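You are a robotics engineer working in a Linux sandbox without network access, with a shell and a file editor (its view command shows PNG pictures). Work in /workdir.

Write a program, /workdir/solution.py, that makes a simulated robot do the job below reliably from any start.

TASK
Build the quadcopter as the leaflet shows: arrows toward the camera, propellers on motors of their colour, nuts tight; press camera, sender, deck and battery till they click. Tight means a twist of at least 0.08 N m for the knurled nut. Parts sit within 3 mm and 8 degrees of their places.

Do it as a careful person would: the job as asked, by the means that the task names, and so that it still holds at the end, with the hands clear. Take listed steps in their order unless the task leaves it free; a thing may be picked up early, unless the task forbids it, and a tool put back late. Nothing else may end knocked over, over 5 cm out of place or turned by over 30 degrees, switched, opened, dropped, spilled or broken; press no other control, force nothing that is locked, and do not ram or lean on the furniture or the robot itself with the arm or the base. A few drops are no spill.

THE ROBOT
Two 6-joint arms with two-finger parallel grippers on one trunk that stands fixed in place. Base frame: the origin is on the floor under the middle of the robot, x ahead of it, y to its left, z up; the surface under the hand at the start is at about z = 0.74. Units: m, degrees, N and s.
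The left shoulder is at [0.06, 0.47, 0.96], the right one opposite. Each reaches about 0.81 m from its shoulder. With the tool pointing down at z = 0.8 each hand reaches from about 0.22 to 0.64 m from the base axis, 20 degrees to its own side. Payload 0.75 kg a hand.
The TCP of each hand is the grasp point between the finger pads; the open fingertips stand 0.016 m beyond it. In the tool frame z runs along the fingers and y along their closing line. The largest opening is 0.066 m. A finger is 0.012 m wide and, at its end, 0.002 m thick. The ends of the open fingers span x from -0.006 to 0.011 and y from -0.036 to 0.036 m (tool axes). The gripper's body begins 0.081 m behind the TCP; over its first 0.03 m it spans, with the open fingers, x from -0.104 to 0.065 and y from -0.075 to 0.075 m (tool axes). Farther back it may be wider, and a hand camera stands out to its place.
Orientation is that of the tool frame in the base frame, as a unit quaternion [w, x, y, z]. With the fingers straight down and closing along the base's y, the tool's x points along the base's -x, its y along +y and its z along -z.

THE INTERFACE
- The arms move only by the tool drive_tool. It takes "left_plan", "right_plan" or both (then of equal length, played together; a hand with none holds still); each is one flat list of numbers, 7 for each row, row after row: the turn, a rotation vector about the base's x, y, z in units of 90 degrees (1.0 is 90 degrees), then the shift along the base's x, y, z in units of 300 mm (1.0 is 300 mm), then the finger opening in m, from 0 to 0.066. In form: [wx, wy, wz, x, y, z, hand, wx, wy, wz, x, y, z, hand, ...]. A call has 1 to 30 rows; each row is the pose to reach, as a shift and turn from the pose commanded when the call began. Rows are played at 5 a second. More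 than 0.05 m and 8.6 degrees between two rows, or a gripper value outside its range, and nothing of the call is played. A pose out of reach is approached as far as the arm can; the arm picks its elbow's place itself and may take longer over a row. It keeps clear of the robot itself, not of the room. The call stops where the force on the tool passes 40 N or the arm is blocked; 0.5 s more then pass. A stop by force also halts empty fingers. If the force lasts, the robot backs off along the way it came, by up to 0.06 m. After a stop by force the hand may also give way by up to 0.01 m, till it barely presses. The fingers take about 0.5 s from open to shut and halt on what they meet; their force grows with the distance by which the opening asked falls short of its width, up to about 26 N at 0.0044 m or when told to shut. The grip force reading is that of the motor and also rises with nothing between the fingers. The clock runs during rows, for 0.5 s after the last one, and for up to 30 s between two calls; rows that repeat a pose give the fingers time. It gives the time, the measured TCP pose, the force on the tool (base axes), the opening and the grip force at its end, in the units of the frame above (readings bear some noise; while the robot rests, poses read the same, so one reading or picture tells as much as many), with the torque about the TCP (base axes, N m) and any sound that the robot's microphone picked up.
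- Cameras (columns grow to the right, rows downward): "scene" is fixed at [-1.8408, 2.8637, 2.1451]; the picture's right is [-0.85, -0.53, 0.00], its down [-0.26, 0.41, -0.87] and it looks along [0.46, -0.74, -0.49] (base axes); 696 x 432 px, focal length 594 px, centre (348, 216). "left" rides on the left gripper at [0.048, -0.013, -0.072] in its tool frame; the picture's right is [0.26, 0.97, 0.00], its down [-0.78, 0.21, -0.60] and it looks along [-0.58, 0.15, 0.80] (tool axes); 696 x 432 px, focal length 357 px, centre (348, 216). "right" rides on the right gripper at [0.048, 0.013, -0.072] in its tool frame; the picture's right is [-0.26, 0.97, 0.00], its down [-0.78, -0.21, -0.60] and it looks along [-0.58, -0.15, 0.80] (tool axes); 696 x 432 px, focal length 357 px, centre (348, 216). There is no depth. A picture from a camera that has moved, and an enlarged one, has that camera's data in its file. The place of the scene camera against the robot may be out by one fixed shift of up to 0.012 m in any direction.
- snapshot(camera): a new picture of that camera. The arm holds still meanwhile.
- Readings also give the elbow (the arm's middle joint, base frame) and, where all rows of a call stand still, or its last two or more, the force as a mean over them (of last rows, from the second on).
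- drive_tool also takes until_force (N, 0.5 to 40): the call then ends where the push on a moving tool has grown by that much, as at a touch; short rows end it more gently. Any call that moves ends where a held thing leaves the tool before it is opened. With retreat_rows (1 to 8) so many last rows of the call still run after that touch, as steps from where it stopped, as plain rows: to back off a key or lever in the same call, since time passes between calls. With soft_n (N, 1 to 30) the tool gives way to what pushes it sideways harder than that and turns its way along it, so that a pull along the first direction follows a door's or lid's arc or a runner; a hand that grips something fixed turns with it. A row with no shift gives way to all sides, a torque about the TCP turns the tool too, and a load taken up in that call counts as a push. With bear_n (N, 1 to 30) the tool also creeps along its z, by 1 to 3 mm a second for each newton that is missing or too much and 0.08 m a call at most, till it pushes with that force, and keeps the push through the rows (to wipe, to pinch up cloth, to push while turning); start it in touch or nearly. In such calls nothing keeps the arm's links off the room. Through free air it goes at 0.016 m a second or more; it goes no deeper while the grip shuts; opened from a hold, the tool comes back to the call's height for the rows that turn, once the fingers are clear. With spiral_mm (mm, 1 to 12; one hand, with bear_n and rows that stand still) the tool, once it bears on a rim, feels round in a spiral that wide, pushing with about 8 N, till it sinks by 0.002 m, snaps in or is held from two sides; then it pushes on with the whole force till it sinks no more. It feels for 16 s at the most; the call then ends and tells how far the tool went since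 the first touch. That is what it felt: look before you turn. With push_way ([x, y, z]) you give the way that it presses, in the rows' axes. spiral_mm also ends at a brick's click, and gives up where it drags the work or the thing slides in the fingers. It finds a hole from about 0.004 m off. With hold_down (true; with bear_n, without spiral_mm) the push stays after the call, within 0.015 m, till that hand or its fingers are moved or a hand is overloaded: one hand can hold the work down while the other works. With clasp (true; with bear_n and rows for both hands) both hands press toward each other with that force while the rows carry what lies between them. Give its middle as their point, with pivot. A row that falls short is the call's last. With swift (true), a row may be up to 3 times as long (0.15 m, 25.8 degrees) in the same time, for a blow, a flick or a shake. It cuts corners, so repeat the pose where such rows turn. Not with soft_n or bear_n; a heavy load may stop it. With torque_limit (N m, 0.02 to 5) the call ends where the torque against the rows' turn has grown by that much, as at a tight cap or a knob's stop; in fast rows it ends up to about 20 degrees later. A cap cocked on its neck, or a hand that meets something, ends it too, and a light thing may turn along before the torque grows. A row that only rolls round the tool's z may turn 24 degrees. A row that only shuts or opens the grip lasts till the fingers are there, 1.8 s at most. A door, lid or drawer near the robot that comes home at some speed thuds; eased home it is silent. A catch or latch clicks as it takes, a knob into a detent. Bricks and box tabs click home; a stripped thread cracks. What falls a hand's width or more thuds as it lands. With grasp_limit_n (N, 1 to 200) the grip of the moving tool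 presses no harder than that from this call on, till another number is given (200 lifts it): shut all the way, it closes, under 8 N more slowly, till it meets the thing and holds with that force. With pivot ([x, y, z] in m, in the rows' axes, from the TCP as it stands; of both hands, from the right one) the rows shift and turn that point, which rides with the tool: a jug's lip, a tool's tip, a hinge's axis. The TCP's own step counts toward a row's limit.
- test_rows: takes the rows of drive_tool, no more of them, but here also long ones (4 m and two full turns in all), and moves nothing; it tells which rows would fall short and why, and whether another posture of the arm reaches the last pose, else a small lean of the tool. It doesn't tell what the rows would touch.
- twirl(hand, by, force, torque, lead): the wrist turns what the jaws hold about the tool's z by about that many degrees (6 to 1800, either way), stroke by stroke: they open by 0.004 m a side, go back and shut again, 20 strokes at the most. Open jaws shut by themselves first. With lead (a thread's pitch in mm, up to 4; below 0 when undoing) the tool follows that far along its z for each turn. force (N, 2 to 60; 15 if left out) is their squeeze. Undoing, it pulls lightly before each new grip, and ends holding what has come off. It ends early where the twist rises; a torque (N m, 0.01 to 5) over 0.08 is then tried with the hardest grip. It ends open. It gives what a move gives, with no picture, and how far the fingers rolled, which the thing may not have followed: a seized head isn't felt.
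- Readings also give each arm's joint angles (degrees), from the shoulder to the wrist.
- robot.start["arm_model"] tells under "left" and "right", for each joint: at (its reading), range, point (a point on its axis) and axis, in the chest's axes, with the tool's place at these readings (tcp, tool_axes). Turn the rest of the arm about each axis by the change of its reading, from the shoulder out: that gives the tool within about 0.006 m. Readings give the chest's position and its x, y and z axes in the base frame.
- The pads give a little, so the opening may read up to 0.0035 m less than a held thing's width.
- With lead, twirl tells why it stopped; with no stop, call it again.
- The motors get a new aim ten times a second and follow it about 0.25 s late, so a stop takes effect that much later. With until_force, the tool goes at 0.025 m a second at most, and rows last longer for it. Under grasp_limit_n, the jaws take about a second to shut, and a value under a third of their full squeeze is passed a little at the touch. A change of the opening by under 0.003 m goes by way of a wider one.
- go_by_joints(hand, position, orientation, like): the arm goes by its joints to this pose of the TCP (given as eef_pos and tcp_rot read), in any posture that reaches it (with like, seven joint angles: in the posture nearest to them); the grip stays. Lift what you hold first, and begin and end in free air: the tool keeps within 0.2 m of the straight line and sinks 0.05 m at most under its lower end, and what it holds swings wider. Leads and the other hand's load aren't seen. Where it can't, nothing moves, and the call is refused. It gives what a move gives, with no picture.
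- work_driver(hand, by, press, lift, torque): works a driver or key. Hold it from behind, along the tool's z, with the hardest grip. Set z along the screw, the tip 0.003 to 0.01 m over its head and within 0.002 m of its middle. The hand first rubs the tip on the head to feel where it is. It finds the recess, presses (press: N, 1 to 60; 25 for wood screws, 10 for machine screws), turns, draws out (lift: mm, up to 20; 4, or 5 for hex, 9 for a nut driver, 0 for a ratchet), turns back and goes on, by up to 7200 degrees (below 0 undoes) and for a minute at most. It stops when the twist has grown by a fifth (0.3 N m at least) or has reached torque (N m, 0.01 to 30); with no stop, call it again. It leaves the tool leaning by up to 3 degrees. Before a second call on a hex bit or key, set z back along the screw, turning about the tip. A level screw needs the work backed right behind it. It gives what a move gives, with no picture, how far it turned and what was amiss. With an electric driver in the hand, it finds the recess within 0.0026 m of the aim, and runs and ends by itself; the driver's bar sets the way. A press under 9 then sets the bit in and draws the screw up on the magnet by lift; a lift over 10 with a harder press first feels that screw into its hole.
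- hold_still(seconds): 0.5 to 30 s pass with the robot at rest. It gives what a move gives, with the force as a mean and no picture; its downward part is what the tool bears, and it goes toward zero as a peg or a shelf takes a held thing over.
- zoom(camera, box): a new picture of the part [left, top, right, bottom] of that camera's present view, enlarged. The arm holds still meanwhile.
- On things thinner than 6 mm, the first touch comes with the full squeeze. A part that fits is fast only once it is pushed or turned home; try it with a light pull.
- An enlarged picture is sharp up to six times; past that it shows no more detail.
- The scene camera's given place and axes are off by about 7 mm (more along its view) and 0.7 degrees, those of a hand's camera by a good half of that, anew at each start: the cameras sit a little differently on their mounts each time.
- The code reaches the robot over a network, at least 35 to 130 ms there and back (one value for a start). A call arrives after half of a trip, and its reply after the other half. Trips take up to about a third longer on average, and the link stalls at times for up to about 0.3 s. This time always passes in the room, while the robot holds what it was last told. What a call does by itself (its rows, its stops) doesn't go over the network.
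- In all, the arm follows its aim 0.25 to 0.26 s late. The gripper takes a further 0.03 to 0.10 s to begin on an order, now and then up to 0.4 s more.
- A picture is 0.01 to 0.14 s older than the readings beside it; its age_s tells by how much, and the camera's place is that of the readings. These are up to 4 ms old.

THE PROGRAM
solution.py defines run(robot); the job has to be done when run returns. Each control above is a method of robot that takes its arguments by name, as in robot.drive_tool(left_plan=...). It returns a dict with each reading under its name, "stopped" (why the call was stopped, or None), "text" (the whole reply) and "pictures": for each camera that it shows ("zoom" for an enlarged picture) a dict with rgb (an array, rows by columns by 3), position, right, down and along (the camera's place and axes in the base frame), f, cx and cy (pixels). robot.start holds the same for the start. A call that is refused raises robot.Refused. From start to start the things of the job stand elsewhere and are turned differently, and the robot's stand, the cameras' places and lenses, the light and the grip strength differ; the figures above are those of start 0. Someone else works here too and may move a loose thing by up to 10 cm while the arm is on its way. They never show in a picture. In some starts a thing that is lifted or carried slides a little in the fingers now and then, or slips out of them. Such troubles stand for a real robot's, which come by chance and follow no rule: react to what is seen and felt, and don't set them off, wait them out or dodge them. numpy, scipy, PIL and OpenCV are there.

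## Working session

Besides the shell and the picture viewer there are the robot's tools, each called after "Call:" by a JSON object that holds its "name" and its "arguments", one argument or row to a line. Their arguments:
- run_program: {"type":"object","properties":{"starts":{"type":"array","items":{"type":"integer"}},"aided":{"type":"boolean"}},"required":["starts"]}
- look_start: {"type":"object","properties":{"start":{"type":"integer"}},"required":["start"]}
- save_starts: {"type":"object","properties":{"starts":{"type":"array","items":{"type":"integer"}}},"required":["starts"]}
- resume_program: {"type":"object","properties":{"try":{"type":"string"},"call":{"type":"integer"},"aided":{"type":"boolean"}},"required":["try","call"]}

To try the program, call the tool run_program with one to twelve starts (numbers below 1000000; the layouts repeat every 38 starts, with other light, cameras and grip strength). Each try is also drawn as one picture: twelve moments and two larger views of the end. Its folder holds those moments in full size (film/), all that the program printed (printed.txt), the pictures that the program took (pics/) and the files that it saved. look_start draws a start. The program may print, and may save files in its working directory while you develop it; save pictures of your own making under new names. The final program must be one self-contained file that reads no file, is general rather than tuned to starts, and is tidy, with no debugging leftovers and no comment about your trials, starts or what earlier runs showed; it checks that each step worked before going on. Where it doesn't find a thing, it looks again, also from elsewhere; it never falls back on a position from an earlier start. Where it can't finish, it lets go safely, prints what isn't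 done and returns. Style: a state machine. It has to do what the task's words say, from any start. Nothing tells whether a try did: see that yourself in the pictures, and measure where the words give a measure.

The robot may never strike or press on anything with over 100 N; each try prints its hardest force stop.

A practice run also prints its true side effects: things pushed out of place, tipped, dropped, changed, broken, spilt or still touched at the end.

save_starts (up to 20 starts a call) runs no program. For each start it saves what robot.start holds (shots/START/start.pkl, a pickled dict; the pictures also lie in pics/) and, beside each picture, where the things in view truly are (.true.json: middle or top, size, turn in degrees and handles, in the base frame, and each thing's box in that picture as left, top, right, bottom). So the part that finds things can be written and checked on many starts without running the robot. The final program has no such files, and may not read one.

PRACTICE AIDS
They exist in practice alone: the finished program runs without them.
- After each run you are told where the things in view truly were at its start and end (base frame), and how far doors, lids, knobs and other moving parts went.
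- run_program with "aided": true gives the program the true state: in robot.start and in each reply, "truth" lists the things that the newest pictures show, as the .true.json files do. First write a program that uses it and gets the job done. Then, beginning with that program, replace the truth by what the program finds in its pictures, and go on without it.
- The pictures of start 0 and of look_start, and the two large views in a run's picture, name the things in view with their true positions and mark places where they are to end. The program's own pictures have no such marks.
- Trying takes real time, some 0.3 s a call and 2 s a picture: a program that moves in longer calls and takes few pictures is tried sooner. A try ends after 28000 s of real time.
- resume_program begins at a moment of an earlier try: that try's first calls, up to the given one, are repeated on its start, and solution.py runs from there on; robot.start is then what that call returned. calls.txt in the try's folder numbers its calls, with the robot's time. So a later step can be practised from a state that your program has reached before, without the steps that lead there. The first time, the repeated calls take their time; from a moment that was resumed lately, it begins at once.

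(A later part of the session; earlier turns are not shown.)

```bash
cd /workdir; cat src/i_plan.py; cat src/j_hand.py
```

```text
# ---------------------------------------------------------------------------- planning

REGRASP, FRAME_MOVE, EASY_REACH, SWING = 4.0, 8.0, 572.0, 30.0
FINGER_ROOM = ((13, 3, 0.0), (8, 1, 1.5), (5, 0, 5.0), (3, 0, 9.0))

Move = namedtuple('Move', 'cost thing hand grasp start start_gap goal goal_gap index dragged step',
                  defaults=(False, None))


class Planner:
    """Chooses the next pick and place.

    A leaning tool, tight room, each regrasp and a tool pose that has failed before add cost.
    """

    def __init__(self, room, hands):
        self.room, self.hands, self.failures = room, hands, []

    @staticmethod
    def finger_room(tools, width, heights):
        """For each tool pose, the cost of the room round it and how far the fingers may open."""
        cost, gap = np.full(len(tools), np.inf), np.zeros(len(tools))
        for extra, margin, price in FINGER_ROOM:
            tips, fingers, body = gripper_points(width + 2 * margin + 2, width + extra)
            for which in np.array_split(np.flatnonzero(np.isinf(cost)), 1 + len(tools) // 500):
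                for points, aside, over in ((tips, 0, -1.8), (fingers, 2, margin), (body, 7, margin)):
                    which = which[heights.clearance(apply_all(tools[which], points), margin + aside) > over]
                cost[which], gap[which] = price, extra
        return cost, gap

    def ways(self, symmetries, grasps, poses, heights, care=1.0):
        """Cost, finger gap and best symmetry of each grasp, for each pose of a part and each hand."""
        tools = poses[:, None, None] @ symmetries[:, None] @ np.array([g.T for g in grasps])
        widths = np.broadcast_to([g.width for g in grasps], tools.shape[:3])
        tilt, roll = np.degrees(np.arccos(np.clip([-tools[..., 2, 2], tools[..., 2, 1]], -1, 1)))
        level = (tilt < 63) & (np.abs(roll - 90) < 40)
        cost, gap = np.full((2, *tilt.shape), np.inf), np.zeros(tilt.shape)
        for own, hand in zip(cost, self.hands):
            q = hand.joints_for(tools[level])
            strain = 0.002 * np.abs(q[:, 5]) + 3 * ramp(q[:, 2], 46, 24) ** 2 + ramp(np.abs(q[:, 5]), 155, 169)
            reached = hand.reaches(tools[level]) & hand.reaches(raised(tools[level], 50))
            own[level] = np.where(reached, strain, np.inf)
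        for width in {g.width for g in grasps}:
            which = np.isfinite(cost).any(0) & (widths == width)
            price, gap[which] = self.finger_room(tools[which], width, heights)
            cost[:, which] += price
        cost += care * (tilt / 20) ** 2 + ((roll - 90) / 15) ** 2 + [g.cost / 2 for g in grasps]
        for T in self.failures:
            cost += 6 * (np.linalg.norm((tools - T) * [30, 30, 30, 1], axis=(3, 4)) < 25)
        best = cost.argmin(2)
        gap = gap[np.arange(len(poses))[:, None], best, np.arange(len(grasps))]
        return np.array([cost.min(2), gap, best]).transpose(0, 2, 1, 3)

    def ease(self, kind, poses, heights):
        """The cost of the best grasp on a part, for each of some poses."""
        return self.ways(kind.symmetries, kind.grasps, poses, heights)[0].min((1, 2), initial=np.inf)

    def spots(self, part, heights, rests=()):
        """Free places to set a part down, upright or as it lies: between the hands and near it."""
        kind, side = part.kind, np.sign(part.T[1, 3])
        grid = np.array([(x, y, 0.0) for x in range(250, 600, 14) for y in range(-448, 449, 14)])
        grid[:, 2] = self.room.floor(grid)
        between = np.max([np.linalg.norm(grid - SHOULDER[hand], axis=1) for hand in HANDS], 0)
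        near = np.linalg.norm(grid - [380, 250 * side, TABLE], axis=1)
        rests = rests or [R for R in kind.rests if R[2, 2] > 0.9 or R is kind.rest(part.T)]
        poses = []
        for R in [R for rest in rests for R in kind.turns(rest, 30)]:
            middle = R @ kind.shape.middle * [1, 1, 0] + (kind.shape.corners @ R[2]).min() * UP
            points = kind.shape.points @ R.T - middle
            if 0.1 < R[2, 2] < 0.5:
                points = points - points[:, 2:] * R[:, 2]
            points = grid[:, None] + points
            free = (heights.under(points, 10) <= grid[:, 2:]).all(1)
            free &= on_map(self.room.bare, points - [15, 0, 0]).all(1)
            for distance, count in ((between, 6), (near, 3)):
                left = free.copy()
                for _ in range(count):
                    if left.any():
                        point = grid[left][distance[left].argmin()]
                        left &= np.linalg.norm(grid - point, axis=1) > 30
                        poses.append(pose(point - middle, R))
        return np.array(poses).reshape(-1, 4, 4)

    def transfer(self, thing, goals, heights, extra=0.0, care=1.0, grasps=()):
        """The first move of the cheapest way to bring a thing to one of the goals, or None."""
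        symmetries = thing.kind.symmetries
        holder = [hand for hand in self.hands if hand.load is thing]
        grasps = (grasps or thing.kind.grasps) + [
            Grasp(inv(raised(hand.hold, 2.5)), hand.held_width, 0) for hand in holder]
        start = self.ways(symmetries, grasps, thing.T[None], heights)[:, 0]
        for hand in holder:
            start[0] = np.inf
            start[:, self.hands.index(hand), -1] = 0
        if np.isinf(start[0]).all():
            return None
        ends, extra = self.ways(symmetries, grasps, goals, heights, care), extra + np.zeros(len(goals))
        if (start[0] + ends[0]).min(initial=np.inf) > REGRASP + 1 and thing is not self.room.frame:
            spots = self.spots(thing, heights)
            stops = self.ways(symmetries, grasps, spots, heights)
            onward = (ends[0] + extra[:, None, None]).min(0, initial=np.inf)
            for _ in range(2):
                rest = (stops[0] + onward).min((1, 2)) + REGRASP
                onward = np.minimum(onward, (stops[0] + rest[:, None, None]).min(0, initial=np.inf))
            goals, ends, extra = np.r_[goals, spots], np.hstack([ends, stops]), np.r_[extra, rest]
        total = start[0] + ends[0] + extra[:, None, None]
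        if not np.isfinite(total).any():
            return None
        index, hand, grasp = np.unravel_index(total.argmin(), total.shape)
        (_, start_gap, first), (_, goal_gap, last) = start[:, hand, grasp], ends[:, index, hand, grasp]
        first, last = symmetries[[int(first), int(last)]]
        return Move(total.min(), thing, self.hands[hand], grasps[grasp]._replace(T=last @ grasps[grasp].T),
                    thing.T @ first @ inv(last), start_gap, goals[index], goal_gap, index)

    def mounting(self, steps, without=()):
        """The cheapest move toward one of some steps of the same kind, or None.
        A part in a hand comes first, then one that has been left at a seat."""
        room, kind = self.room, steps[0].kind
        steps = [step for step in steps if kind is not NUT or any(
            hand.reaches(raised(room.frame.T @ step.seat @ grasp_pose(yaw, 0, 4), 15), 42)
            for hand in self.hands for yaw in (0, 180))]
        goals = np.array([room.frame.T @ step.seat for step in steps]).reshape(-1, 4, 4)
        takes = {part: np.array([Thing(kind.shape, goal).distance(part.middle) < 4.5 for goal in goals])
                 for part in room.loose() if part not in without}
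        parts = [part for part in takes if part.kind is kind and steps]
        parts = ([hand.load for hand in self.hands if hand.load in parts]
                 or [part for part in parts if takes[part].any()] or parts)
        moves = [self.transfer(part, goals, room.heights([part, *without]),
                               np.where(sum(takes.values()) > takes[part], np.inf, 0), care=3) for part in parts]
        move = min(filter(None, moves), key=lambda move: move.cost, default=None)
        return move._replace(step=steps[move.index]) if move and move.index < len(steps) else move

    def straightening(self, blade):
        """A move that swings a mounted propeller back toward its place, or None."""
        room, angle = self.room, np.clip(-yaw_of(blade.seat), -SWING, SWING)
        lane = np.array([blade.T @ pose(R=rz(angle * part)) for part in (0, 0.5, 1)])
        cost, gap, _ = self.ways(np.eye(4)[None], BLADE_HOLDS, lane, room.heights([blade]))
        total = cost.sum(0)
        hand, hold = np.unravel_index(total.argmin(), total.shape)
        move = Move(total.min(), blade, self.hands[hand], BLADE_HOLDS[hold], blade.T,
                    gap[0, hand, hold], lane[2], gap[2, hand, hold], 0, True)
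        return move if np.isfinite(move.cost) else None

    def clearing(self, part, keep_free=()):
        """A move that takes a loose part to a free spot where it can be picked up again, or None."""
        others = [thing for thing in self.room.things() if thing is not part]
        later = Heights(self.room.ground, others + list(keep_free))
        spots = self.spots(part, later)
        distance = np.linalg.norm(spots[:, :2, 3] - part.T[:2, 3], axis=1)
        extra = distance / 100 + 9 * (distance < 50) * bool(keep_free)
        return self.transfer(part, spots, self.room.heights([part]),
                             extra + self.ease(part.kind, spots, later).clip(0, 20))

    def righting(self, part):
        """A move toward turning a part that lies upside down or on its side on to an end, or None."""
        kind, heights, rest = part.kind, self.room.heights([part]), part.kind.rest(part.T)
        if not kind.ends or any(rest[2] @ R[2] > 0.9 for R in (np.eye(3), *kind.ends)):
            return None
        return self.transfer(part, self.spots(part, heights, kind.ends), heights,
                             grasps=kind.turnovers(rest))

    def sparing(self, steps):
        """A move that takes away a loose part that the propellers would shut in, or None."""
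        room = self.room
        blades = [Thing(step.kind.shape, room.frame.T @ step.seat) for step in steps
                  if {step.kind, steps[0].kind} <= set(PROPELLERS.values())]
        for part in room.loose():
            if any(norm(blade.middle - part.middle) < 110 + part.shape.radius for blade in blades):
                now = room.heights([part])
                costs = [self.ease(part.kind, part.T[None], h)[0] for h in (now, Heights(now.cells, blades))]
                move = costs[1] > costs[0] + REGRASP and self.clearing(part, blades)
                if move:
                    return move
        return None

    def unblocking(self, steps):
        """A move that takes away the neighbour that is in the way of the next step, or None."""
        for part in self.room.loose(steps[0].kind):
            for other in self.room.loose():
                gap = min(norm(other.middle - near.middle) - near.shape.radius for near in (part, self.room.frame))
                if other is not part and gap < 60 + other.shape.radius and self.mounting(steps, [other]):
                    move = self.clearing(other, [part])
                    if move:
                        return move
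        return None

    def effort(self, places, steps):
        """A rough cost of the coming steps and of the table's near edge, for each place of the frame."""
        edge = self.room.from_edge(apply_all(places, FEET)).min(1)
        total = 4 * ramp(edge, 45, 15) + 12 * (edge < 12)
        for order, step in enumerate(steps):
            costs, reaches = [], []
            for hand in HANDS:
                out = ((places @ step.seat)[:, :3, 3] - SHOULDER[hand]) * [1, 1, 0]
                reaches.append(np.linalg.norm(out, axis=1) - EASY_REACH)
                along = [np.abs((unit(out) * (places[:, :3, :3] @ rz(yaw)[:, 0])).sum(1))
                         for hold in step.kind.holds
                         for yaw in range(hold[0], hold[0] + 180, step.kind.period or 15)]
                sine = reaches[-1] / (215 * np.max(along, 0) + 1)
                far = [norm((part.middle - SHOULDER[hand])[:2]) > 640
                       for part in self.room.loose(step.kind)] or [0]
                costs.append(2 * (np.degrees(np.arcsin(sine.clip(0, 1))) / 20) ** 2
                             + 5 * np.mean(far) + 0.3 * ramp(reaches[-1], -40, 0))
            unturnable = 12 * (step.kind is NUT) * (np.min(reaches, 0) > 0)
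            total += 0.9 ** order * np.minimum(np.min(costs, 0) + unturnable, 14)
        return total

    def frame_places(self):
        """The places where the frame could stand if no loose part were in the way."""
        room, frame = self.room, self.room.frame
        points = room.points_of(frame)
        points = points[np.abs(points[:, :2]).max(1) > 75][::2]
        fixed, places = Heights(room.ground, room.trays), []
        grid = np.array([pose([x, y, TABLE]) for x in range(300, 561, 10) for y in range(-300, 301, 12)])
        for yaw in range(0, 360, 10):
            row = grid @ pose(R=rz(yaw))
            row = row[on_map(room.bare, apply_all(row, FEET) - [24, 0, 0]).all(1)]
            places.append(row[fixed.clearance(apply_all(row, points), 9) > -1])
        return np.concatenate(places)

    def blocking(self, thing, places):
        """Which loose parts are in the way of a thing, for each of some places."""
        shadow = Heights(0 * self.room.ground, self.room.with_riders(thing))
        back, loose = thing.T @ np.linalg.inv(places), self.room.loose()
        blocked = np.zeros((len(places), len(loose)), bool)
        for column, part in zip(blocked.T, loose):
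            if part is not thing:
                column[:] = shadow.under(apply_all(back @ part.T, part.shape.points), 12).max(1) > TABLE
        return blocked

    def making_room(self, move, places):
        """The move itself if these places are free for its thing, else one that clears them."""
        thing = move.thing
        parts = itertools.compress(self.room.loose(), self.blocking(thing, places).any(0))
        ghosts = [Thing(rider.shape, shifted(place @ inv(thing.T) @ rider.T, [7 * i, 7 * j, 0]))
                  for place in places for rider in self.room.with_riders(thing) for i, j in CORNERS]
        moves = [self.clearing(part, ghosts) for part in parts] + [move]
        return moves[0] if all(moves) else None

    def relocating(self, steps, ready, needed):
        """A move toward a place of the frame that is better, or one that works at all, or None."""
        room, frame, here = self.room, self.room.frame, self.room.frame.T
        places = self.frame_places()
        blocked = self.blocking(frame, places)
        in_hand = any(hand.load is frame for hand in self.hands)
        extra = (self.effort(places, steps) + (1000 if in_hand else 5) * blocked.sum(1)
                 + np.linalg.norm((places - here) @ np.diag([40, 0, 0, 1]), axis=(1, 2)) / 200)
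        limit = np.inf if needed else self.effort(here[None], steps)[0] - FRAME_MOVE
        for _ in range(6):
            best = np.argsort(extra)[:400]
            best = best[extra[best] < limit]
            move = self.transfer(frame, places[best], room.heights(room.assembly()), extra[best])
            if not move or move.cost > limit:
                return self.dragging(frame) if len(best) and not move and not in_hand else None
            place = places[best[move.index]]
            in_the_way = list(itertools.compress(room.loose(), blocked[best[move.index]]))
            room.put(frame, place)
            works = (not ready or any(part.kind is ready[0].kind for part in in_the_way)
                     or self.mounting(ready, in_the_way))
            room.put(frame, here)
            move = works and self.making_room(move, place[None])
            if move:
                return move
            extra[np.linalg.norm((places - place) @ [100, 0, 0, 1], axis=1) < 35] = np.inf
        return None

    def dragging(self, thing):
        """A move that slides a thing that no hand can lift toward the robot, and tips it if it
        stands on edge, or None."""
        room, kind, fixed = self.room, thing.kind, self.room.trays
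        heights, plain = room.heights(room.with_riders(thing)), np.eye(4)[None]
        if np.isfinite(self.ease(kind, thing.T[None], heights)[0]):
            return None
        fixed = Heights(room.ground, fixed if thing is room.frame else fixed + room.assembly())
        tip = np.r_[38 * unit(np.cross(thing.T[:3, 2], UP)), 0, 0, 0] * (kind.slant(thing.T) > 40)
        lanes = [np.array([nudged(thing.T, part * (tip + np.r_[0, 0, 0, length * rz(angle)[:, 0]]))
                           for part in (0.3, 0.6, 1)])
                 for angle in range(105, 256, 15) for length in (25, 45, 70)]
        lanes = [lane for lane in lanes
                 if fixed.clearance(apply_all(lane, room.points_of(thing)), 3).min() > -3 - 3 * tip.any()]
        tugs = kind.tugs(thing.T)
        costs = self.ways(plain, tugs, thing.T[None], heights)[0, 0].min(0)
        tugs, moves = [tugs[i] for i in np.argsort(costs)[:60]], []
        for index, lane in enumerate(lanes):
            cost, gap, _ = self.ways(plain, tugs, np.r_[thing.T[None], lane], heights)
            total = (cost[0] + cost[1:].max(0) + 5 * self.blocking(thing, lane).any(0).sum()
                     + min(self.ease(kind, lane[2:], fixed)[0], 20 - norm(lane[2] - thing.T) / 20))
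            hand, tug = np.unravel_index(total.argmin(), total.shape)
            if np.isfinite(total.min()):
                moves.append(Move(total.min(), thing, self.hands[hand], tugs[tug], thing.T,
                                  gap[0, hand, tug], lane[2], gap[3, hand, tug], index, True))
        move = min(moves, key=lambda move: move.cost, default=None)
        return move and self.making_room(move, lanes[move.index])

    def dropping(self, load):
        """A move that frees the hand, or None."""
        return self.relocating([], [], True) if load is self.room.frame else self.clearing(load)

    def plan(self, steps):
        """The next move for the steps that are still to do, or None."""
        kind = steps[0].kind
        ready = [step for step in steps if step.kind is kind and not step.part]
        for hand in self.hands:
            if hand.load is self.room.frame:
                return self.relocating(steps, [], True)
            if hand.load:
                worth_trying = hand.load.kind is kind and hand.tries < 2
                return worth_trying and self.mounting(ready) or self.clearing(hand.load)

        def for_any_part(way):
            return next(filter(None, map(way, self.room.loose(kind))), None)

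        return (self.relocating(steps, ready, False) or self.sparing(steps) or self.mounting(ready)
                or for_any_part(self.righting) or self.unblocking(ready) or for_any_part(self.dragging)
                or self.relocating(steps, ready, True))
# ---------------------------------------------------------------------------- a hand in the room

class Hand(Arm):
    """An arm that finds its way through the room and knows what it holds, and how."""

    def __init__(self, robot, hand, room):
        super().__init__(robot, hand)
        self.room, self.load, self.hold, self.held_width = room, None, None, 0.0
        self.tries = 0
        self.rest = pose([300, 470 * SIDE[hand], 1020], ry(180))

    @property
    def weight(self):
        return 5.0 if self.load and self.load is self.room.frame else 0.0

    @property
    def dropped(self):
        return self.load is not None and (
            'left the tool' in self.stopped or self.width < 0.6 * self.held_width)

    def play(self, aims, openings=None, **options):
        done = super().play(aims, openings, **options)
        if self.load:
            self.room.put(self.load, self.tool @ self.hold)
        if self.dropped:
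            raise Trouble(f'the {self.load.kind.name} slipped out of the fingers')
        return done

    def clearances(self, tools, heights, margin=10):
        """How far the gripper and its load stay above everything, at each of some poses."""
        width = round(self.width) if self.load else OPEN
        points = np.concatenate(gripper_points(width, width))[::2]
        if self.load:
            points = np.r_[points, apply(self.hold, self.room.points_of(self.load))]
        return heights.clearance(apply_all(np.array(tools), points), margin)

    def obstacles(self):
        return self.room.heights(self.room.with_riders(self.load) if self.load else ())

    def within_reach(self, T, inward=0.0):
        """A pose drawn toward the shoulder by so much, or as far as it takes to reach it."""
        toward = unit((SHOULDER[self.hand] - T[:3, 3]) * [1, 1, 0])
        poses = np.array([shifted(T, toward * (inward + more)) for more in range(0, 90, 3)])
        return poses[(self.joints_for(poses)[:, 2] > 22).argmax()]

    def above(self, T, least):
        """The lowest free pose that is at least so high over T."""
        poses = [raised(T, least + more) for more in range(0, 80, 5)]
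        free = self.clearances(poses, self.obstacles(), 6) > 7
        return self.within_reach(poses[free.argmax()])

    def travel(self, T, opening=None):
        """Goes to a pose in free air by the lowest way that clears everything."""
        if not self.aim_known:
            self.jump(self.within_reach(raised(self.tool, 15)))
        heights, ends, best = self.obstacles(), (self.tool, T), (-np.inf, [T])
        first, last = np.minimum(self.clearances(ends, heights) - 3, 16)
        low = min(end[2, 3] for end in ends)
        for lift, inward in sorted(itertools.product(range(0, 300, 12), (0, 50, 130)), key=sum):
            turns = [self.within_reach(raised(end, max(0, low + lift - end[2, 3])), inward) for end in ends]
            q = self.joints_for(np.array([ends[0], *turns, T]))
            if not np.isfinite(q).all():
                continue
            spare = min(self.clearances([forward(self.hand, between + self.offsets) for between in
                                         np.linspace(a, b, 3 + int(norm((b - a) * [2, 2, 2, 1, 1, 0.5]) / 4))],
                                        heights).min() - wanted
                        for a, b, wanted in zip(q, q[1:], (first, 16, last)))
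            if spare > best[0]:
                best = spare, [way for way, end in zip(turns, ends) if norm(way - end) > 3] + [T]
            if spare >= 0:
                break
        self.follow(best[1], 15 if self.load is self.room.frame else 40, opening, free=False)

    def withdraw(self, height=45.0):
        self.line(self.above(self.tool, height), 12, free=self.load is not self.room.frame)

    def let_go(self):
        """Lowers the load on to whatever is under it and leaves it there."""
        with contextlib.suppress(Trouble):
            self.line(raised(self.tool, -self.clearances([self.tool], self.obstacles(), 0)[0]), 6, free=False)
        self.load = None
        self.grip(self.width + 8)
        self.withdraw()

    def park(self):
        if norm(self.tool - self.rest) > 25:
            self.travel(self.rest, None if self.load else OPEN)

    def viewpoints(self, point, distance, count):
        """Free poses that show a point from different sides and with different rolls of the wrist."""
        angles = np.array(list(itertools.product(range(-180, 180, 10), range(-35, 41, 5))))
        sight = self.mount[:3, 3] + distance * unit([-0.54, 0.14 * SIDE[self.hand], 0.83])
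        poses = np.array([pose(point, rz(yaw) @ ry(180 - pitch)) for yaw, pitch in angles]) @ pose(-sight)
        good = self.reaches(poses) & (self.clearances(poses, self.obstacles(), 20) > 40)
        good &= poses[:, 0, 3] - 100 * poses[:, 0, 2] > 240
        rolls = self.joints_for(poses)[:, 5]
        for k, roll in enumerate(np.linspace(-125, 125, count) * (1 if self.q[5] < 0 else -1)):
            if good.any():
                misfit = np.abs(rolls - roll) + 1.5 * np.abs(angles[:, 1] - (-30, 10)[k % 2])
                best = np.where(good, misfit, np.inf).argmin()
                good &= np.abs(angles - angles[best]).sum(1) > 20
                yield poses[best]

    def look_from(self, T):
        self.travel(T, None if self.load else OPEN)
        return self.look()
```

```bash
cd /workdir; cat src/c_shapes.py
```

```text
# ---------------------------------------------------------------------------- the gripper

OPEN = 66.0
TIP = np.array([3.5, 0.0, 16.0])


def finger_solids(width, grow=0.0, length=48.0, traced=False):
    """The tapered ends of the two fingers and their roots, in the tool frame."""
    def section(back, grow, bulge=0.0):
        return [[x, width / 2 + y, TIP[2] - back + (grow if back == 0 else 0)]
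                for x, bevel in ((-1.5 - 0.355 * back - grow, 0), (8.5 + 0.204 * back + bulge + grow, bulge / 9))
                for y in (0.098 * back + bevel - grow, min(1.55 + 0.435 * back, 25.5) + grow)]

    end = np.array(section(0, grow) + section(length, grow))
    root = np.array(section(47, 0) + section(56, 0, 6) + section(62, 0, 8) + section(68, 0, 8) + section(80, 0))
    return [Hull(corners * [1, side, 1], DARK, traced and corners is end)
            for corners in (end, root) for side in (-1, 1)]


def rectangle(x0, x1, y0, y1, z, spacing, filled=False):
    xs, ys = (np.linspace(a, b, 2 + int(abs(b - a) / spacing)) for a, b in ((x0, x1), (y0, y1)))
    return [(x, y, z) for x in xs for y in ys if filled or x in xs[[0, -1]] or y in ys[[0, -1]]]


@functools.lru_cache(None)
def gripper_points(shut, opened):
    """Points round the fingertips and the fingers as they move between two openings, and round the body."""
    def fingers(backs, spacing):
        return np.array([point for back in backs for side in (-1, 1) for point in rectangle(
            -1.5 - 0.355 * back, 8.5 + 0.204 * back + 10 * (back > 47),
            side * (shut / 2 + 0.098 * back), side * (opened / 2 + min(1.55 + 0.435 * back, 25.5)),
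            TIP[2] - back, spacing)])

    rail = [(-32, 20, 77, -72), (-34, 23, 77, -85), (-36, 26, 77, -98)]
    camera = [(30, 60, 24, -70), (40, 68, 24, -82)]
    block = [(-104, -60, 26, -95), (-109, -60, 26, -110), (-114, -60, 26, -125), (-90, -60, 26, -140),
             (-50, 45, 45, -160), (-55, 55, 55, -220)]
    body = [point for part in (rail, camera, block) for level, (x0, x1, y, z) in enumerate(part)
            for point in rectangle(x0, x1, -y, y, z, 14, level == 0)]
    return fingers((0, 4, 9, 15), 3.5), fingers((22, 30, 40, 52, 66, 80), 9), np.array(body)


# ---------------------------------------------------------------------------- the kit

CORNERS = ((-1, -1), (1, -1), (1, 1), (-1, 1))
PLATE, MOTOR_TOP, SHAFT_TOP = 11.0, 30.0, 46.0
STACK_PINS = [(15.25 * i, 15.25 * j) for i, j in CORNERS]
DECK_PINS = [(17.0 * i, 46.0 * j) for i, j in CORNERS]
MOTORS = [(82.0 * i, 82.0 * j) for i, j in CORNERS]
FEET = np.array([(x, y, 0) for x, y in MOTORS])
MOTOR_COLOURS = (BLUE, GREEN, BLUE, GREEN)


def fence(y, half_x, half_y, wall, low, high, material):
    return [solid for i in (-1, 1) for solid in (
        box(i * (half_x + wall / 2), y, wall / 2, half_y, low, high, material),
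        box(0, y + i * (half_y + wall / 2), half_x + wall, wall / 2, low, high, material))]


def carbon(outline, low, high, T=np.eye(4)):
    """A carbon plate: its sides mirror the table, so only its top face is traced."""
    return [prism(outline, high - 0.1, high, DARK, T=T),
            prism(outline, low, high - 0.1, METAL, False, T)]


def frame_solids(colours):
    half = [(15, -77), (23.9, -52), (23.9, 52), (16, 76)]
    solids = carbon(half + [(-x, y) for x, y in half], 6, PLATE)
    for (x, y), colour in zip(MOTORS, colours):
        solids += carbon([(20, 6.9), (20, -6.9), (105, -6.9), (105, 6.9)], 6, 10.8,
                         pose(R=rz(np.degrees(np.arctan2(y, x)))))
        solids += [rod(x, y, 7, 0, 6, METAL, False),
                   rod(x, y, 15.3, 10.7, 10.8, DARK), rod(x, y, 15.3, 6, 10.7, METAL, False),
                   rod(x, y, 13.9, 10.8, 26.4, METAL, False), rod(x, y, 13.9, 26.4, 28.9, colour),
                   rod(x, y, 13, 28.4, MOTOR_TOP, colour), rod(x, y, 2.4, MOTOR_TOP, SHAFT_TOP, METAL)]
        solids += [box(9, 0, 2.47, 2.08, 29.6, MOTOR_TOP + 0.02, DARK,
                       T=pose([x, y, 0], rz(60 * k))) for k in range(6)]
    solids += [rod(x, y, 1.45, PLATE, 30.7, METAL) for x, y in STACK_PINS]
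    solids += [rod(x, y, 1.95, PLATE, 44, METAL) for x, y in DECK_PINS]
    solids += fence(-64, 9.95, 8.45, 2.4, PLATE, 14.8, ORANGE)
    solids += [box(11.55 * i, -64, 0.8, 7.9, 14.6, 18.8, ORANGE) for i in (-1, 1)]
    solids += fence(64, 12.45, 7.45, 2.1, PLATE, 15.9, GREY)
    return solids + arrow(-40.75, -33.9, -28.7, 5.5, 1.95, PLATE)


def grommets(material):
    return [solid for x, y in STACK_PINS
            for solid in (rod(x, y, 3.1, 0, 5.65, material), hole(x, y, 1.7, 0), hole(x, y, 1.7, 5.65))]


def power_board_solids():
    solids = [box(0, 0, 21.95, 20.95, 1.9, 3.55, RED), box(0, 0, 11.55, 13.85, 3.55, 4.9, RED),
              box(0, 0, 12, 12, 0.1, 1.9, DARK)]
    for i in (-1, 1):
        solids.append(box(5 * i, 18.1, 3.05, 2.65, 3.3, 3.65, METAL))
        solids += [box(17.5 * i, 7 * k, 2.3, 2.7, 0.9, 4.6, DARK) for k in (-1, 0, 1)]
    return solids + grommets(DARK) + arrow(-9.3, -0.87, 5.6, 6.7, 2.4, 4.9)


def flight_board_solids():
    return [box(0, 0, 18.95, 18.95, 1.95, 3.55, BLUE), box(15, 0, 2.3, 6.1, 3.55, 5.2, WHITE),
            box(0, 0, 5.05, 5.05, 3.55, 4.6, DARK, T=pose([0, 5, 0], rz(45))),
            box(-14.4, 0, 3, 4.2, 3.55, 5.8, METAL), box(0, 0, 11, 11, 0.1, 1.95, DARK),
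            *grommets(YELLOW), *arrow(-15.5, -8.4, -3, 5.7, 2.05, 3.55)]


def spacer_solids():
    return [box(0, 0, 19, 19, 0, 5, ORANGE), hole(0, 0, 10.9, 5),
            *[hole(x, y, 1.92, 5) for x, y in STACK_PINS]]


def camera_solids():
    lens = pose([0, 0, 12.2], rx(90))
    return [box(0, 0, 9.45, 7.9, 0, 19.9, WHITE), rod(0, 0, 5.4, 7.9, 12.5, DARK, T=lens),
            rod(0, 0, 6.95, 12.5, 18.1, DARK, T=lens)]


def sender_solids():
    return [box(0, 0, 12, 6.9, 0, 14.3, METAL), rod(0, 0, 3, 14.3, 20, METAL, False),
            rod(0, 0, 1.5, 20, 35.1, DARK), rod(0, 0, 5.55, 35.1, 42.2, RED),
            rod(0, 0, 4.3, 41.7, 44.1, RED)]


def deck_solids(z=0):
    outline = [(22 * i, 54 * j) for i, j in CORNERS]
    return [*carbon(outline, z + 0.02, z + 3), prism(outline, z, z + 0.02, DARK),
            *fence(0, 17.9, 36.45, 3, z + 3, z + 12, ORANGE),
            *[hole(x, y, 2.7, z + level) for x, y in DECK_PINS for level in (0, 3)]]


def battery_solids():
    return [box(0, 0, 17.2, 35.7, 0.5, 29.6, YELLOW),
            *[box(0, y, 7.8, 0.5, 16.3, 24.6, DARK) for y in (-35.6, 35.6)]]


def propeller_solids(colour):
    pitch = 1 if colour == BLUE else -1
    stations = ((6, 3.2, 1.7), (12, 3.7, 2.5), (20, 5.65, 3.0), (30, 6.95, 2.8), (42, 6.9, 2.2),
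                (54, 5.3, 1.35), (60, 3.75, 0.85), (63.3, 1.0, 0.1))
    cuts = [[[x, way * pitch * y, 4 + way * z + skin] for way in (-1, 1) for skin in (-0.2, 0.2)]
            for x, y, z in stations]
    return [rod(0, 0, 6.85, 0, 7.9, colour), hole(0, 0, 2.47, 7.9),
            *[Hull(np.array(a + b) * [way, way, 1], colour)
              for way in (-1, 1) for a, b in zip(cuts, cuts[1:])]]


def standoff_solids():
    return [rod(0, 0, 4.77, 0, 28, ANODISED), hole(0, 0, 2.17, 28), hole(0, 0, 2.17, 0)]


def nut_solids():
    return [rod(0, 0, 8.32, 2, 11.99, METAL), rod(0, 0, 7.5, 0.01, 2, METAL), rod(0, 0, 7, 0, 12, STEEL, False),
            hole(0, 0, 2.43, 12), hole(0, 0, 2.43, 0)]


TRAY = np.array([130.0, 150.0])
RIM = Shape(fence(0, *TRAY - 3.2, 3.2, 0, 14, GREY) + [box(0, 0, *TRAY - 3, 0, 4, GREY, False)])
TRAY_OUTLINE = Shape([box(0, 0, *TRAY - 1.5, 2.4, 13.8, GREY)])
ELECTRONICS_RESTS = Shape([*[box(x, 54, 3, 30, 4, 11, GREY) for x in (-87, -63)],
                           *[box(70, y, 10, 10, 4, 11, GREY) for y in (-95, -25, 45)],
                           *[rod(x, y, 2, 4, 14, GREY) for x in (-90, -46) for y in (-100, -50)]])


Grasp = namedtuple('Grasp', 'T width cost')


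def grasp_pose(yaw, pitch, height, aside=0.0):
    """The tool's pose on a part, leaning about the line along which it closes."""
    R = rz(yaw) @ ry(180 - pitch)
    lean = R[:, 2] * [1, 1, 0]
    return pose((height + 3 * norm(lean)) * UP + 1.2 * lean + aside * rz(yaw)[:, 0] - R @ TIP, R)


class Kind:
    """What there is to know about one kind of part.

    mark: the colour that gives it away, where that is, and the size range of its patch.
    holds: (yaw of the tool, width, fingertip heights with the best first).
    asides: how far off its middle it may be held, away from the hand's camera, and at what cost.
    entry: how far above its seat it meets the first pin or wall.
    slides: from how far above its seat it slides home by itself or is pressed home.
    period: the turn after which it looks the same; reversible: so it does upside down.
    twins: the turns after which it only has the same outline.
    rests: the ways it can lie besides upright; lean: how far from level it tends to lie.
    ends: the ways to set it down so that it can be stood up next, or topples upright.
    quality: the least share of its edges that must show for it to count as found.
    end_on: the pitches of the tool at which its camera sees too little of the part's length.
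    """

    def __init__(self, name, solids, mark, holds, entry=0, slides=2.0, period=360, reversible=False,
                 twins=(), rests=(), ends=(), lean=0.5, clicks=False, quality=0.2, asides=((0, 0),),
                 end_on=()):
        self.name, self.shape, self.holds = name, Shape(solids), holds
        self.colour, self.mark, self.sizes = mark[0], np.array(mark[1], float), mark[2:]
        self.entry, self.slides, self.period, self.twins = entry, slides, period, twins
        self.rests, self.ends = [np.eye(3), *rests], ends
        self.lean, self.clicks, self.quality = lean, clicks, quality
        self.height = self.shape.corners[:, 2].max()
        flips = [pose(), pose(self.height * UP, rx(180))][:1 + reversible]
        self.symmetries = np.array([pose(R=rz(yaw)) @ flip for flip in flips
                                    for yaw in range(0, 360, period or 15)])
        steepest = 90 if any(abs(R[2, 2]) < 0.5 for R in rests) else 45
        self.grasps = [Grasp(grasp_pose(yaw + flip, pitch, height, off), width,
                             1.5 * rank + cost + 4 * (pitch in end_on))
                       for yaw, width, heights in holds for rank, height in enumerate(heights)
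                       for flip in (0, 180)[:1 + (period == 360)]
                       for pitch in range(-steepest, steepest + 1, 5) for off, cost in asides]

    def rest(self, T):
        """The way of lying that is nearest to a pose."""
        return max(self.rests, key=lambda R: ((T @ self.symmetries)[:, 2, :3] @ R[2]).max())

    def slant(self, T):
        """The angle between a pose and the nearest way of lying."""
        return np.degrees(np.arccos(min(((T @ self.symmetries)[:, 2, :3] @ self.rest(T)[2]).max(), 1)))

    def turns(self, rest, step):
        """The different-looking ways to turn it on the table as it lies."""
        full = (self.period or 1) if abs(rest[2, 2]) > 0.9 else 360
        return [rz(yaw) @ rest for yaw in range(0, full, step)]

    def tugs(self, T):
        """Crooked or far-off grasps across parallel sides that only serve to drag it, however it lies."""
        holds, middle = [], apply(T, self.shape.middles[0]) - 2 * UP
        across = np.arange(-40.0, 41)
        for yaw in range(0, 180, 10):
            if self in FRAMES:
                holds += [(apply(T, [x, y, 19]), yaw, 27.8, 0) for x, y in MOTORS]
                continue
            for off in self.shape.radius * np.array([-0.4, 0, 0.4]):
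                lines = np.array([(off + x, y, 0) for x in (-5, 5) for y in across]) @ rz(yaw).T
                inside = self.shape.distance(apply(inv(T), middle + lines)).reshape(2, -1) < 0.6
                if inside.any(1).all():
                    ends = np.array([across[line][[0, -1]] for line in inside])
                    skew = ends[1] - ends[0]
                    if np.ptp(skew) < 2 and np.abs(skew).max() < 7 and np.ptp(ends) < OPEN - 13:
                        holds.append((middle + rz(yaw) @ [off, ends.mean(), 0], yaw, np.ptp(ends),
                                      np.abs(skew).sum() + 2 * abs(np.sign(off))))
        return [Grasp(inv(T) @ pose(point) @ grasp_pose(yaw + flip, pitch, 0), width, cost)
                for point, yaw, width, cost in holds for flip in (0, 180) for pitch in range(-55, 56, 5)]

    def turnovers(self, rest):
        """Grasps on its body, as it lies in one way, that serve to turn it on to an end."""
        body, grasps = self.shape.solids[0].corners, []
        for end, way, angle, depth in itertools.product(self.ends, (-1, 1), range(0, 53, 3), (1.5, 3)):
            axis = unit(np.cross(rest[2], end[2]).round(6))
            along = -turn(angle * axis) @ rest[2]
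            R = np.c_[way * np.cross(axis, along), way * axis, along]
            if 0 < np.ptp(body @ axis) < OPEN - 13:
                grasps.append(Grasp(pose(body.mean(0) + depth * along - R @ TIP, R),
                                    round(np.ptp(body @ axis), 1), 3 - depth))
        return grasps


FRAMES = [Kind('frame', frame_solids(colours), (ORANGE, (0, -64, 15), 12, 45), [(90, 47.8, (5,))],
               quality=0.33) for colours in (MOTOR_COLOURS, MOTOR_COLOURS[::-1])]
QUARTERS = rz(90), rz(180), rz(270)
TOPPLING = rx(79), rx(-79), ry(79), ry(-79)
POWER_BOARD = Kind('power board', power_board_solids(), (RED, (0, 0, 4), 30, 62),
                   [(90, 43.9, (-0.3,)), (0, 41.9, (-0.3,))], 21, 5.5, twins=QUARTERS,
                   rests=(rx(180),), ends=TOPPLING)
SPACER = Kind('spacer', spacer_solids(), (ORANGE, (0, 0, 3), 30, 60), [(0, 38, (1.5,))], 15.4, 5.5,
              period=90)
FLIGHT_BOARD = Kind('flight board', flight_board_solids(), (BLUE, (0, 0, 3), 25, 56),
                    [(90, 37.9, (-0.3,)), (0, 37.9, (-0.3,))], 10.4, 5.5, twins=QUARTERS,
                    rests=(rx(180),), ends=TOPPLING, quality=0.16)
CAMERA = Kind('camera', camera_solids(), (WHITE, (0, 0, 10), 3, 24), [(90, 18.9, (12, 15.5))], 7.8,
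              rests=(rx(-90), ry(90), ry(-90), ry(180)), ends=(rx(-90),), clicks=True, quality=0.33,
              asides=((0, 0), (-3, 1), (3, 1)))
SENDER = Kind('sender', sender_solids(), (RED, (0, 0, 40), 7, 24),
              [(90, 24, (8, 11)), (0, 13.8, (8, 11))], 4.9, period=180, rests=(rx(90), ry(90)),
              clicks=True, quality=0.33, asides=((0, 0), (-3, 1), (3, 1)))
STANDOFF = Kind('standoff', standoff_solids(), (PURPLE, (0, 0, 14), 7, 60),
                [(0, 9.6, (18, 22))], 35, 8, period=0, reversible=True, rests=(rx(90),),
                end_on=range(-45, -9))
DECK = Kind('deck', deck_solids(), (ORANGE, (0, 0, 8), 65, 105), [(90, 41.8, (6, 8.5))], 7,
            period=180, rests=(rx(180),), ends=TOPPLING[:1], lean=5, clicks=True,
            asides=((-20, 0), (0, 5), (22, 5)))
PROPELLERS = {colour: Kind(name + ' propeller', propeller_solids(colour),
                           (colour, (0, 0, 4), 105, 145), [(0, 13.7, (3,))], 17, 10, period=180)
              for name, colour in (('blue', BLUE), ('green', GREEN))}
NUT = Kind('nut', nut_solids(), (HOLE, (0, 0, 12), 1.5, 10), [(0, 16.6, (4, 7.5))], 4, period=0,
           rests=(rx(90), rx(180)), ends=(rx(90),), quality=0.42)
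BATTERY = Kind('battery', battery_solids(), (YELLOW, (0, 0, 15), 36, 115), [(90, 34.4, (16, 21))],
               9, period=180, rests=(rx(90), ry(90), ry(180)), ends=(rx(90),), lean=2, clicks=True,
               twins=(ry(180),), asides=((-12, 0), (0, 3), (10, 3)))
KIT = {BATTERY: 1, DECK: 1, POWER_BOARD: 1, SPACER: 1, FLIGHT_BOARD: 1, PROPELLERS[BLUE]: 2,
       PROPELLERS[GREEN]: 2, SENDER: 1, STANDOFF: 4, NUT: 4, CAMERA: 1}
BLADE_HOLDS = [Grasp(grasp_pose(yaw, pitch, -2, -48), 13, 0) for yaw in (0, 180) for pitch in range(-40, 41, 5)]
NUT_LOOSE, NUT_TIGHT, THREAD = 43.0, 38.0, 0.8


class Step:
    """One part's place on the frame, the part that sits there, and whether it is fast."""

    def __init__(self, kind, x, y, z):
        self.kind, self.seat, self.part, self.done = kind, pose([x, y, z]), None, False


def motor_colours(frame):
    return MOTOR_COLOURS if frame is FRAMES[0] else MOTOR_COLOURS[::-1]


def leaflet(frame):
    """The steps in the leaflet's order."""
    colours = motor_colours(frame)
    return [Step(POWER_BOARD, 0, 0, PLATE), Step(SPACER, 0, 0, 16.6), Step(FLIGHT_BOARD, 0, 0, 21.6),
            Step(CAMERA, 0, -64, PLATE), Step(SENDER, 0, 64, PLATE),
            *[Step(STANDOFF, x, y, PLATE) for x, y in DECK_PINS], Step(DECK, 0, 0, 39),
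            *[Step(PROPELLERS[colour], x, y, MOTOR_TOP) for (x, y), colour in zip(MOTORS, colours)],
            *[Step(NUT, x, y, NUT_LOOSE) for x, y in MOTORS], Step(BATTERY, 0, 0, 42)]
```

```bash
cd /workdir/dev; cat rp.py; cat t_dark.py; cat t_lost.py | head -60; cat par.sh; cat dbg.py | head -80; grep -n "class Shape" -A62 ../src/b_solids.py; head -12 ../src/b_solids.py
```

```text
"""replay helpers. CLI: rp.py run cols size n[:name]... -> /tmp/m.png (name: crop round that fit; '-' no overlay)"""
from dv import *
KINDS={k.name:k for k in [*KIT,FRAMES[0]]}
class Run:
    def __init__(s,d):
        s.d=d if d[0]=='/' else '/workdir/runs/'+d; s.V={}; s.fits=[]; s.mis=[]
        with open(s.d+'/fits.pkl','rb') as f:
            while True:
                try: e=pickle.load(f)
                except Exception: break
                if 'view' in e: s.V[e['view']]=e
                elif 'fit' in e: s.fits.append(e)
                else: s.mis.append(e)
        s._log=None; s.kinds=dict(KINDS)
        f=[f for f in s.fits if f['fit']=='frame' and f['q']>0.3]
        if f: f=f[0]; s.kinds['frame']=max(FRAMES,key=lambda k:refine(k.shape,f['T'],[s.view(f['views'][0])],f['T'],f['cov'],rounds=((3,1,1),)).quality)
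    @property
    def log(s):
        s._log=s._log or load(s.d); return s._log
    def view(s,n):
        e=s.V[n]; rgb=cv2.imread(glob.glob(f'{s.d}/img/{n:04d}_*.jpg')[0])[...,::-1].copy()
        v=View(dict(rgb=rgb,f=e['f'],cx=348,cy=216),e['gain'],e['mount'],e['tool'],Shape(finger_solids(e['width'],0.8))); v.n=n; v.hand=e['hand']; v.q=e['q']; v.width=e['width']; return v
    def others(s,f): return [(s.kinds[a].shape,T) for a,T in f['others']]
    def at(s,n,name=None): return [f for f in s.fits if f['views'][0]==n and (not name or name in f['fit'])]
    def state(s,n): return pickle.load(open(max(f for f in glob.glob(s.d+'/state*.pkl') if int(f[-8:-4])<=n),'rb'))
    def show(s,n,name=None,size=400,overlay=True):
        v=s.view(n); fs=list({f['fit']:f for f in s.at(n,name)}.values()); k=3 if name else 2
        im=cv2.resize(v.rgb[...,::-1],None,fx=k,fy=k,interpolation=cv2.INTER_CUBIC); allp=[]
        for f in fs:
            sh=s.kinds[f['fit']].shape; o=Outline(sh,f['T'],v,s.others(f),most=2000); allp.append(v.project(apply(f['T'],sh.corners))[0]*k)
            if len(o.points)<2 or not overlay: continue
            o.measure(f['T'],3); m,w,_=o.residuals(f['T'],0.8); P=(o.place(f['T'])[0]+0.5)*k-0.5
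            for p,ww in zip(P,w/o.weight): cv2.circle(im,(int(p[0]*16),int(p[1]*16)),12 if name else 22,(255,255,0) if ww>0.3 else (255,0,255),-1,cv2.LINE_AA,4)
        if name:
            P=np.concatenate(allp); c=(P.min(0)+P.max(0))/2; z=max(P.max(0)-P.min(0))*1.3+60
            im=cv2.warpAffine(im,np.array([[size/z,0,size/2-c[0]*size/z],[0,size/z,size/2-c[1]*size/z]]),(size,size),flags=cv2.INTER_AREA)
        else: im=cv2.resize(im,(size,size*432//696),interpolation=cv2.INTER_AREA)
        return label(im,f"{n} {s.V[n]['tag']} "+' '.join(f"{f['fit'][:5]} {f['q']:.2f}/{f['support']:.0f}" for f in fs))
if __name__=='__main__':
    r=Run(sys.argv[1]); ims=[]
    for a in sys.argv[4:]:
        n,_,name=a.strip('-').partition(':'); ims.append(r.show(max(k for k in r.V if k<=int(n) and (not name or r.at(k,name))),name,int(sys.argv[3]),a[-1]!='-'))
    sheet(ims,int(sys.argv[2]))
from rp import *
import core
for a in sys.argv[1:]:
    r=Run(a); st=cv2.imread(sorted(glob.glob(r.d+'/pics/000_left.png'))[0])[...,::-1]; w=st.reshape(-1,3)[::5]; w=w[suits(WOOD,w)>.5]; out={}
    F=[f for f in r.fits if f['fit'] in('standoff','frame','flight board','camera','sender') and f['tag'] in('inspect','insert','approach') and len(f['views'])==1 and f['views'][0]<330]
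    for f in F[::2]+[f for f in F if f['views'][0]==328]:
        row=[]
        for g in (1,1.25,1.5):
            e=r.V[f['views'][0]]; g0=e['gain']; e['gain']=g0*g; v=r.view(f['views'][0]); e['gain']=g0
            fit=locate(r.kinds[f['fit']].shape,[f['guess']],[v],f['cov'],f['reach'],r.others(f)); row.append(fit.quality)
            row.append(refine(r.kinds[f['fit']].shape,f['guess'],[v],f['guess'],f['cov'],r.others(f)).quality)
        out.setdefault((f['fit'],f['tag']),[]).append(row)
        if f['views'][0]==328: print(f['fit'],np.round(row,2).tolist())
    print(a,'wood',np.median(w,0))
    for k,v in out.items(): print('  ',k,len(v),np.mean(v,0).round(2).tolist())
"""t_lost.py [ids|kind] : offline re-find on harness cases"""
from rp import *
import time
C=pickle.load(open('/workdir/cache/cases.pkl','rb')); RUNS={}
def setup(i):
    c=C[i]; r=RUNS.get(c['run']) or RUNS.setdefault(c['run'],Run(c['run'])); s=pickle.load(open(c['file'],'rb')); room=Room(); room.ground,room.bare=(s[k].repeat(4,0).repeat(4,1) for k in('ground','bare'))
    fk=FRAMES[c['swap']]; room.frame=Thing(fk.shape,s['F'],fk); room.trays=[Thing(sh,T) for sh,T in zip((RIM,RIM,ELECTRONICS_RESTS),s['trays'])]
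    for name,T,seat in s['parts']: k=KINDS[name]; t=Thing(k.shape,T,k); t.seat=seat; room.parts.append(t)
    return c,room,[r.view(n) for n in c['views']],s
def crop(v,p,half,size=200):
    (x,y),d=v.project(p); z=2*half*v.f/d
    return cv2.warpAffine(v.rgb[...,::-1],np.array([[size/z,0,size/2-x*size/z],[0,size/z,size/2-y*size/z]]),(size,size),flags=cv2.INTER_CUBIC)
def ids(args):
    out=[]
    for a in args: out+=[int(a)] if a.isdigit() else list(range(*map(int,a.split(':')))) if ':' in a else [i for i,c in enumerate(C) if a in c['kind']]
    return [i for i in out if i not in(7,64,70,71,72,73,74,75,82,83,84,85,86,87)]
if __name__=='__main__':
    ok=0; I=ids(sys.argv[1:])
    for i in I:
        c,room,V,s=setup(i); k=KINDS[c['kind']]; n=len(room.parts); t0=time.time(); room.find_parts(V); t=c['truth'][0]; p=np.array(t['centre'])*1e3
        new=[x for x in room.parts[n:] if x.kind is k]; tt=t.get('tilt',0)
        good=[x for x in new if norm(x.middle-p)<12 and (abs(tilt_of(x.T)-tt)<12 or k in(STANDOFF,SPACER,*PROPELLERS.values()) and abs(180-tilt_of(x.T)-tt)<12)]
        ok+=bool(good)
        if not good: print(i,c['kind'],'tilt',tt,'away',round(norm((p-s['T'][:3,3])[:2])),'seen',sum(bool(v.clear(p[None])[0]) for v in V),'->',[(round(norm(x.middle-p)),round(tilt_of(x.T))) for x in new],f'{time.time()-t0:.0f}s',flush=True)
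    print('ok',ok,'of',len(I))
#!/bin/bash
# par.sh script args... : splits args over two processes
s=$1; shift; a=(); b=(); i=0
for x in "$@"; do if ((i%2)); then b+=("$x"); else a+=("$x"); fi; i=$((i+1)); done
python $s "${a[@]}" > /tmp/pa.txt 2>&1 & python $s "${b[@]}" > /tmp/pb.txt 2>&1; wait; cat /tmp/pa.txt /tmp/pb.txt
import sys,time,pickle,traceback
sys.path.insert(0,'/workdir/dev')
from rec import Rec
np.set_printoptions(precision=1,suppress=True,linewidth=170)
def run(robot):
    robot=Rec(robot); real=sys.stdout; sys.stdout=open('out.txt','w',buffering=1); t0=time.time(); fits=open('fits.pkl','wb'); job=Job(robot); cur=[None]; G=globals()
    def wrap(name):
        f=getattr(Job,name)
        def g(s):
            robot.tag=name; m=s.move
            if name=='approach' or name=='carry' and cur[0]=='choose':
                print(f"MOVE {m.thing.kind.name} {m.hand.hand} cost {m.cost:.1f} tilt",*[round(180-tilt_of(T@m.grasp.T)) for T in(m.start,m.goal)],'gaps',m.start_gap,m.goal_gap,'from',m.start[:3,3],'to',m.goal[:3,3],'seat' if m.step else 'drag' if m.dragged else 'spot')
            if name=='choose': pickle.dump(dict(n=robot._n,ground=s.room.ground[::4,::4],bare=s.room.bare[::4,::4],edge=s.room.edge,F=s.room.frame.T,trays=[t.T for t in s.room.trays],parts=[(t.kind.name,t.T,t.seat) for t in s.room.parts],done=[x.done for x in s.steps],arms={h.hand:(h.offsets,h.mount,h.gain) for h in s.hands}),open(f'state{robot._n:04d}.pkl','wb'))
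            print(f'#{robot._n} {name} {time.time()-t0:.0f}s'); cur[0]=name
            r=f(s)
            if name=='tighten': print('   NOTE twist',*TW,s.hand.sounds); TW.clear()
            if name in('insert','press','pull'): print('   sounds',s.hand.sounds,'F',s.hand.force,'tq',s.hand.torque.round(2).tolist())
            if name=='calibrate': print('   offsets',*[h.offsets for h in s.hands],np.array(s.calibration.trusts),'missing',[k.name for k in KIT if s.room.missing(k)])
            return r
        setattr(Job,name,g)
    for st in State:
        if st.name!='DONE': wrap(st.name.lower())
    pl=Arm.placed
    def pl2(s,v):
        v=pl(s,v); pickle.dump(dict(view=v.n,hand=s.hand,tool=v.tool,q=v.q,mount=s.mount,gain=s.gain,width=v.width,f=v.f,tag=cur[0]),fits); return v
    Arm.placed=pl2
    look=Arm.look
    def look2(s):
        v=look(s); v.n=robot._n-1; v.width=s.width; pickle.dump(dict(view=v.n,hand=s.hand,tool=v.tool,q=s.q,mount=s.mount,gain=s.gain,width=s.width,f=v.f,tag=cur[0]),fits); return v
    Arm.look=look2
    loc=G['locate']; names={k.shape:k.name for k in [*KIT,*FRAMES]}
    def locate2(shape,guesses,views,cov,reach,others=(),**kw):
        f=loc(shape,guesses,views,cov,reach,others,**kw); names[job.room.frame.shape]='frame'; nm=names.get(shape)
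        if reach==2: return f
        pickle.dump(dict(fit=nm,views=[v.n for v in views],T=f.T,guess=guesses[0],cov=cov,reach=reach,q=f.quality,support=f.support,others=[(names.get(a),T) for a,T in others if a in names],tag=cur[0]),fits); fits.flush()
        print(f'     {views[0].n} {nm} q{f.quality:.2f} s{f.support:.0f}',difference(f.T,guesses[0])); return f
    G['locate']=locate2
    mf=Job.misfit
    def misfit2(s,*a):
        m=mf(s,*a); print('   MISFIT',s.hand.load.kind.name,m,'F',s.hand.force,s.hand.sounds); pickle.dump(dict(misfit=m,kind=s.hand.load.kind.name,n=robot._n-1,tool=s.hand.tool,hand=s.hand.hand,tag=cur[0],hold=s.hand.hold),fits); return m
    Job.misfit=misfit2
    tw=Arm.twist
    TW=[]
    def tw2(s): t=tw(s); TW.append(f'{100*t:.0f}'+f'(w{s.width:.1f})'*int(abs(s.width-14.8)>.5)); return t
    sb=Job.see_blades
    def sb2(s,v):
        sb(s,v)
        if s.room.blades(): print('   blades',*[f'{yaw_of(b.seat):.1f}' for b in s.room.blades()])
    Job.see_blades=sb2
    Arm.twist=tw2
    if 'PATCH' in G: PATCH(job,robot)
    try: job.run()
    except Exception: traceback.print_exc(file=sys.stdout); print('CRASH',file=real)
    print('left',sum(not s.done for s in job.steps),f'{time.time()-t0:.0f}s cpu {time.process_time():.0f}',file=real)
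112:class Shape:
113-    """A rigid set of solids."""
114-
115-    def __init__(self, solids):
116-        self.solids = solids
117-        self.corners = np.concatenate([s.corners for s in solids])
118-        self.middle = (self.corners.min(0) + self.corners.max(0)) / 2
119-        self.radius = np.linalg.norm(self.corners - self.middle, axis=1).max()
120-        self.middles = np.array([(s.corners.min(0) + s.corners.max(0)) / 2 for s in solids])
121-        self.radii = np.array([np.linalg.norm(s.corners - m, axis=1).max() + 0.1
122-                               for s, m in zip(solids, self.middles)])
123-
124-    @functools.cached_property
125-    def points(self):
126-        """Points along the edges, some millimetres apart."""
127-        points = np.concatenate([self.corners] + [s.samples[:, 0] for s in self.solids])
128-        points = points[np.argsort(points[:, 2], kind='stable')]
129-        return points[np.unique(points // 7, axis=0, return_index=True)[1]]
130-
131-    def distance(self, points):
132-        return np.min([solid.distance(points) for solid in self.solids], axis=0)
133-
134-    def edges(self, eye):
135-        """All edge samples, and the solid that each belongs to."""
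136-        parts = [(s.edges(eye), i) for i, s in enumerate(self.solids) if s.traced]
137-        return (np.concatenate([e for e, _ in parts]),
138-                np.concatenate([np.full(len(e), i) for e, i in parts]))
139-
140-    def cast(self, T, eye, rays):
141-        """Depth, solid, material and normal of the first hit of each ray, with the shape at T."""
142-        eye, rays = apply(inv(T), eye), rays @ T[:3, :3]
143-        depth, solid = np.full(len(rays), np.inf), np.full(len(rays), -1)
144-        normal = np.zeros((len(rays), 3))
145-        toward = self.middles - eye
146-        near = (toward ** 2).sum(1) - (unit(rays) @ toward.T) ** 2 < self.radii ** 2
147-        for i in np.flatnonzero(near.any(0)):
148-            which = np.flatnonzero(near[:, i])
149-            d, n = self.solids[i].hit(eye, rays[which])
150-            nearer = d < depth[which]
151-            which = which[nearer]
152-            depth[which], solid[which], normal[which] = d[nearer], i, n[nearer]
153-        return depth, solid, np.array([s.material for s in self.solids] + [ANY])[solid], normal
# ---------------------------------------------------------------------------- solids

(ANY, HOLE, METAL, STEEL, DARK, GREY, WHITE, RED, ORANGE, YELLOW, GREEN, BLUE, PURPLE,
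 ANODISED, WOOD) = range(15)


class Hull:
    """A convex solid. Its edges are sampled as (point, tangent, two face normals)."""

    def __init__(self, corners, material, traced=True):
        self.corners = np.asarray(corners, float)
        self.material, self.traced = material, traced
```

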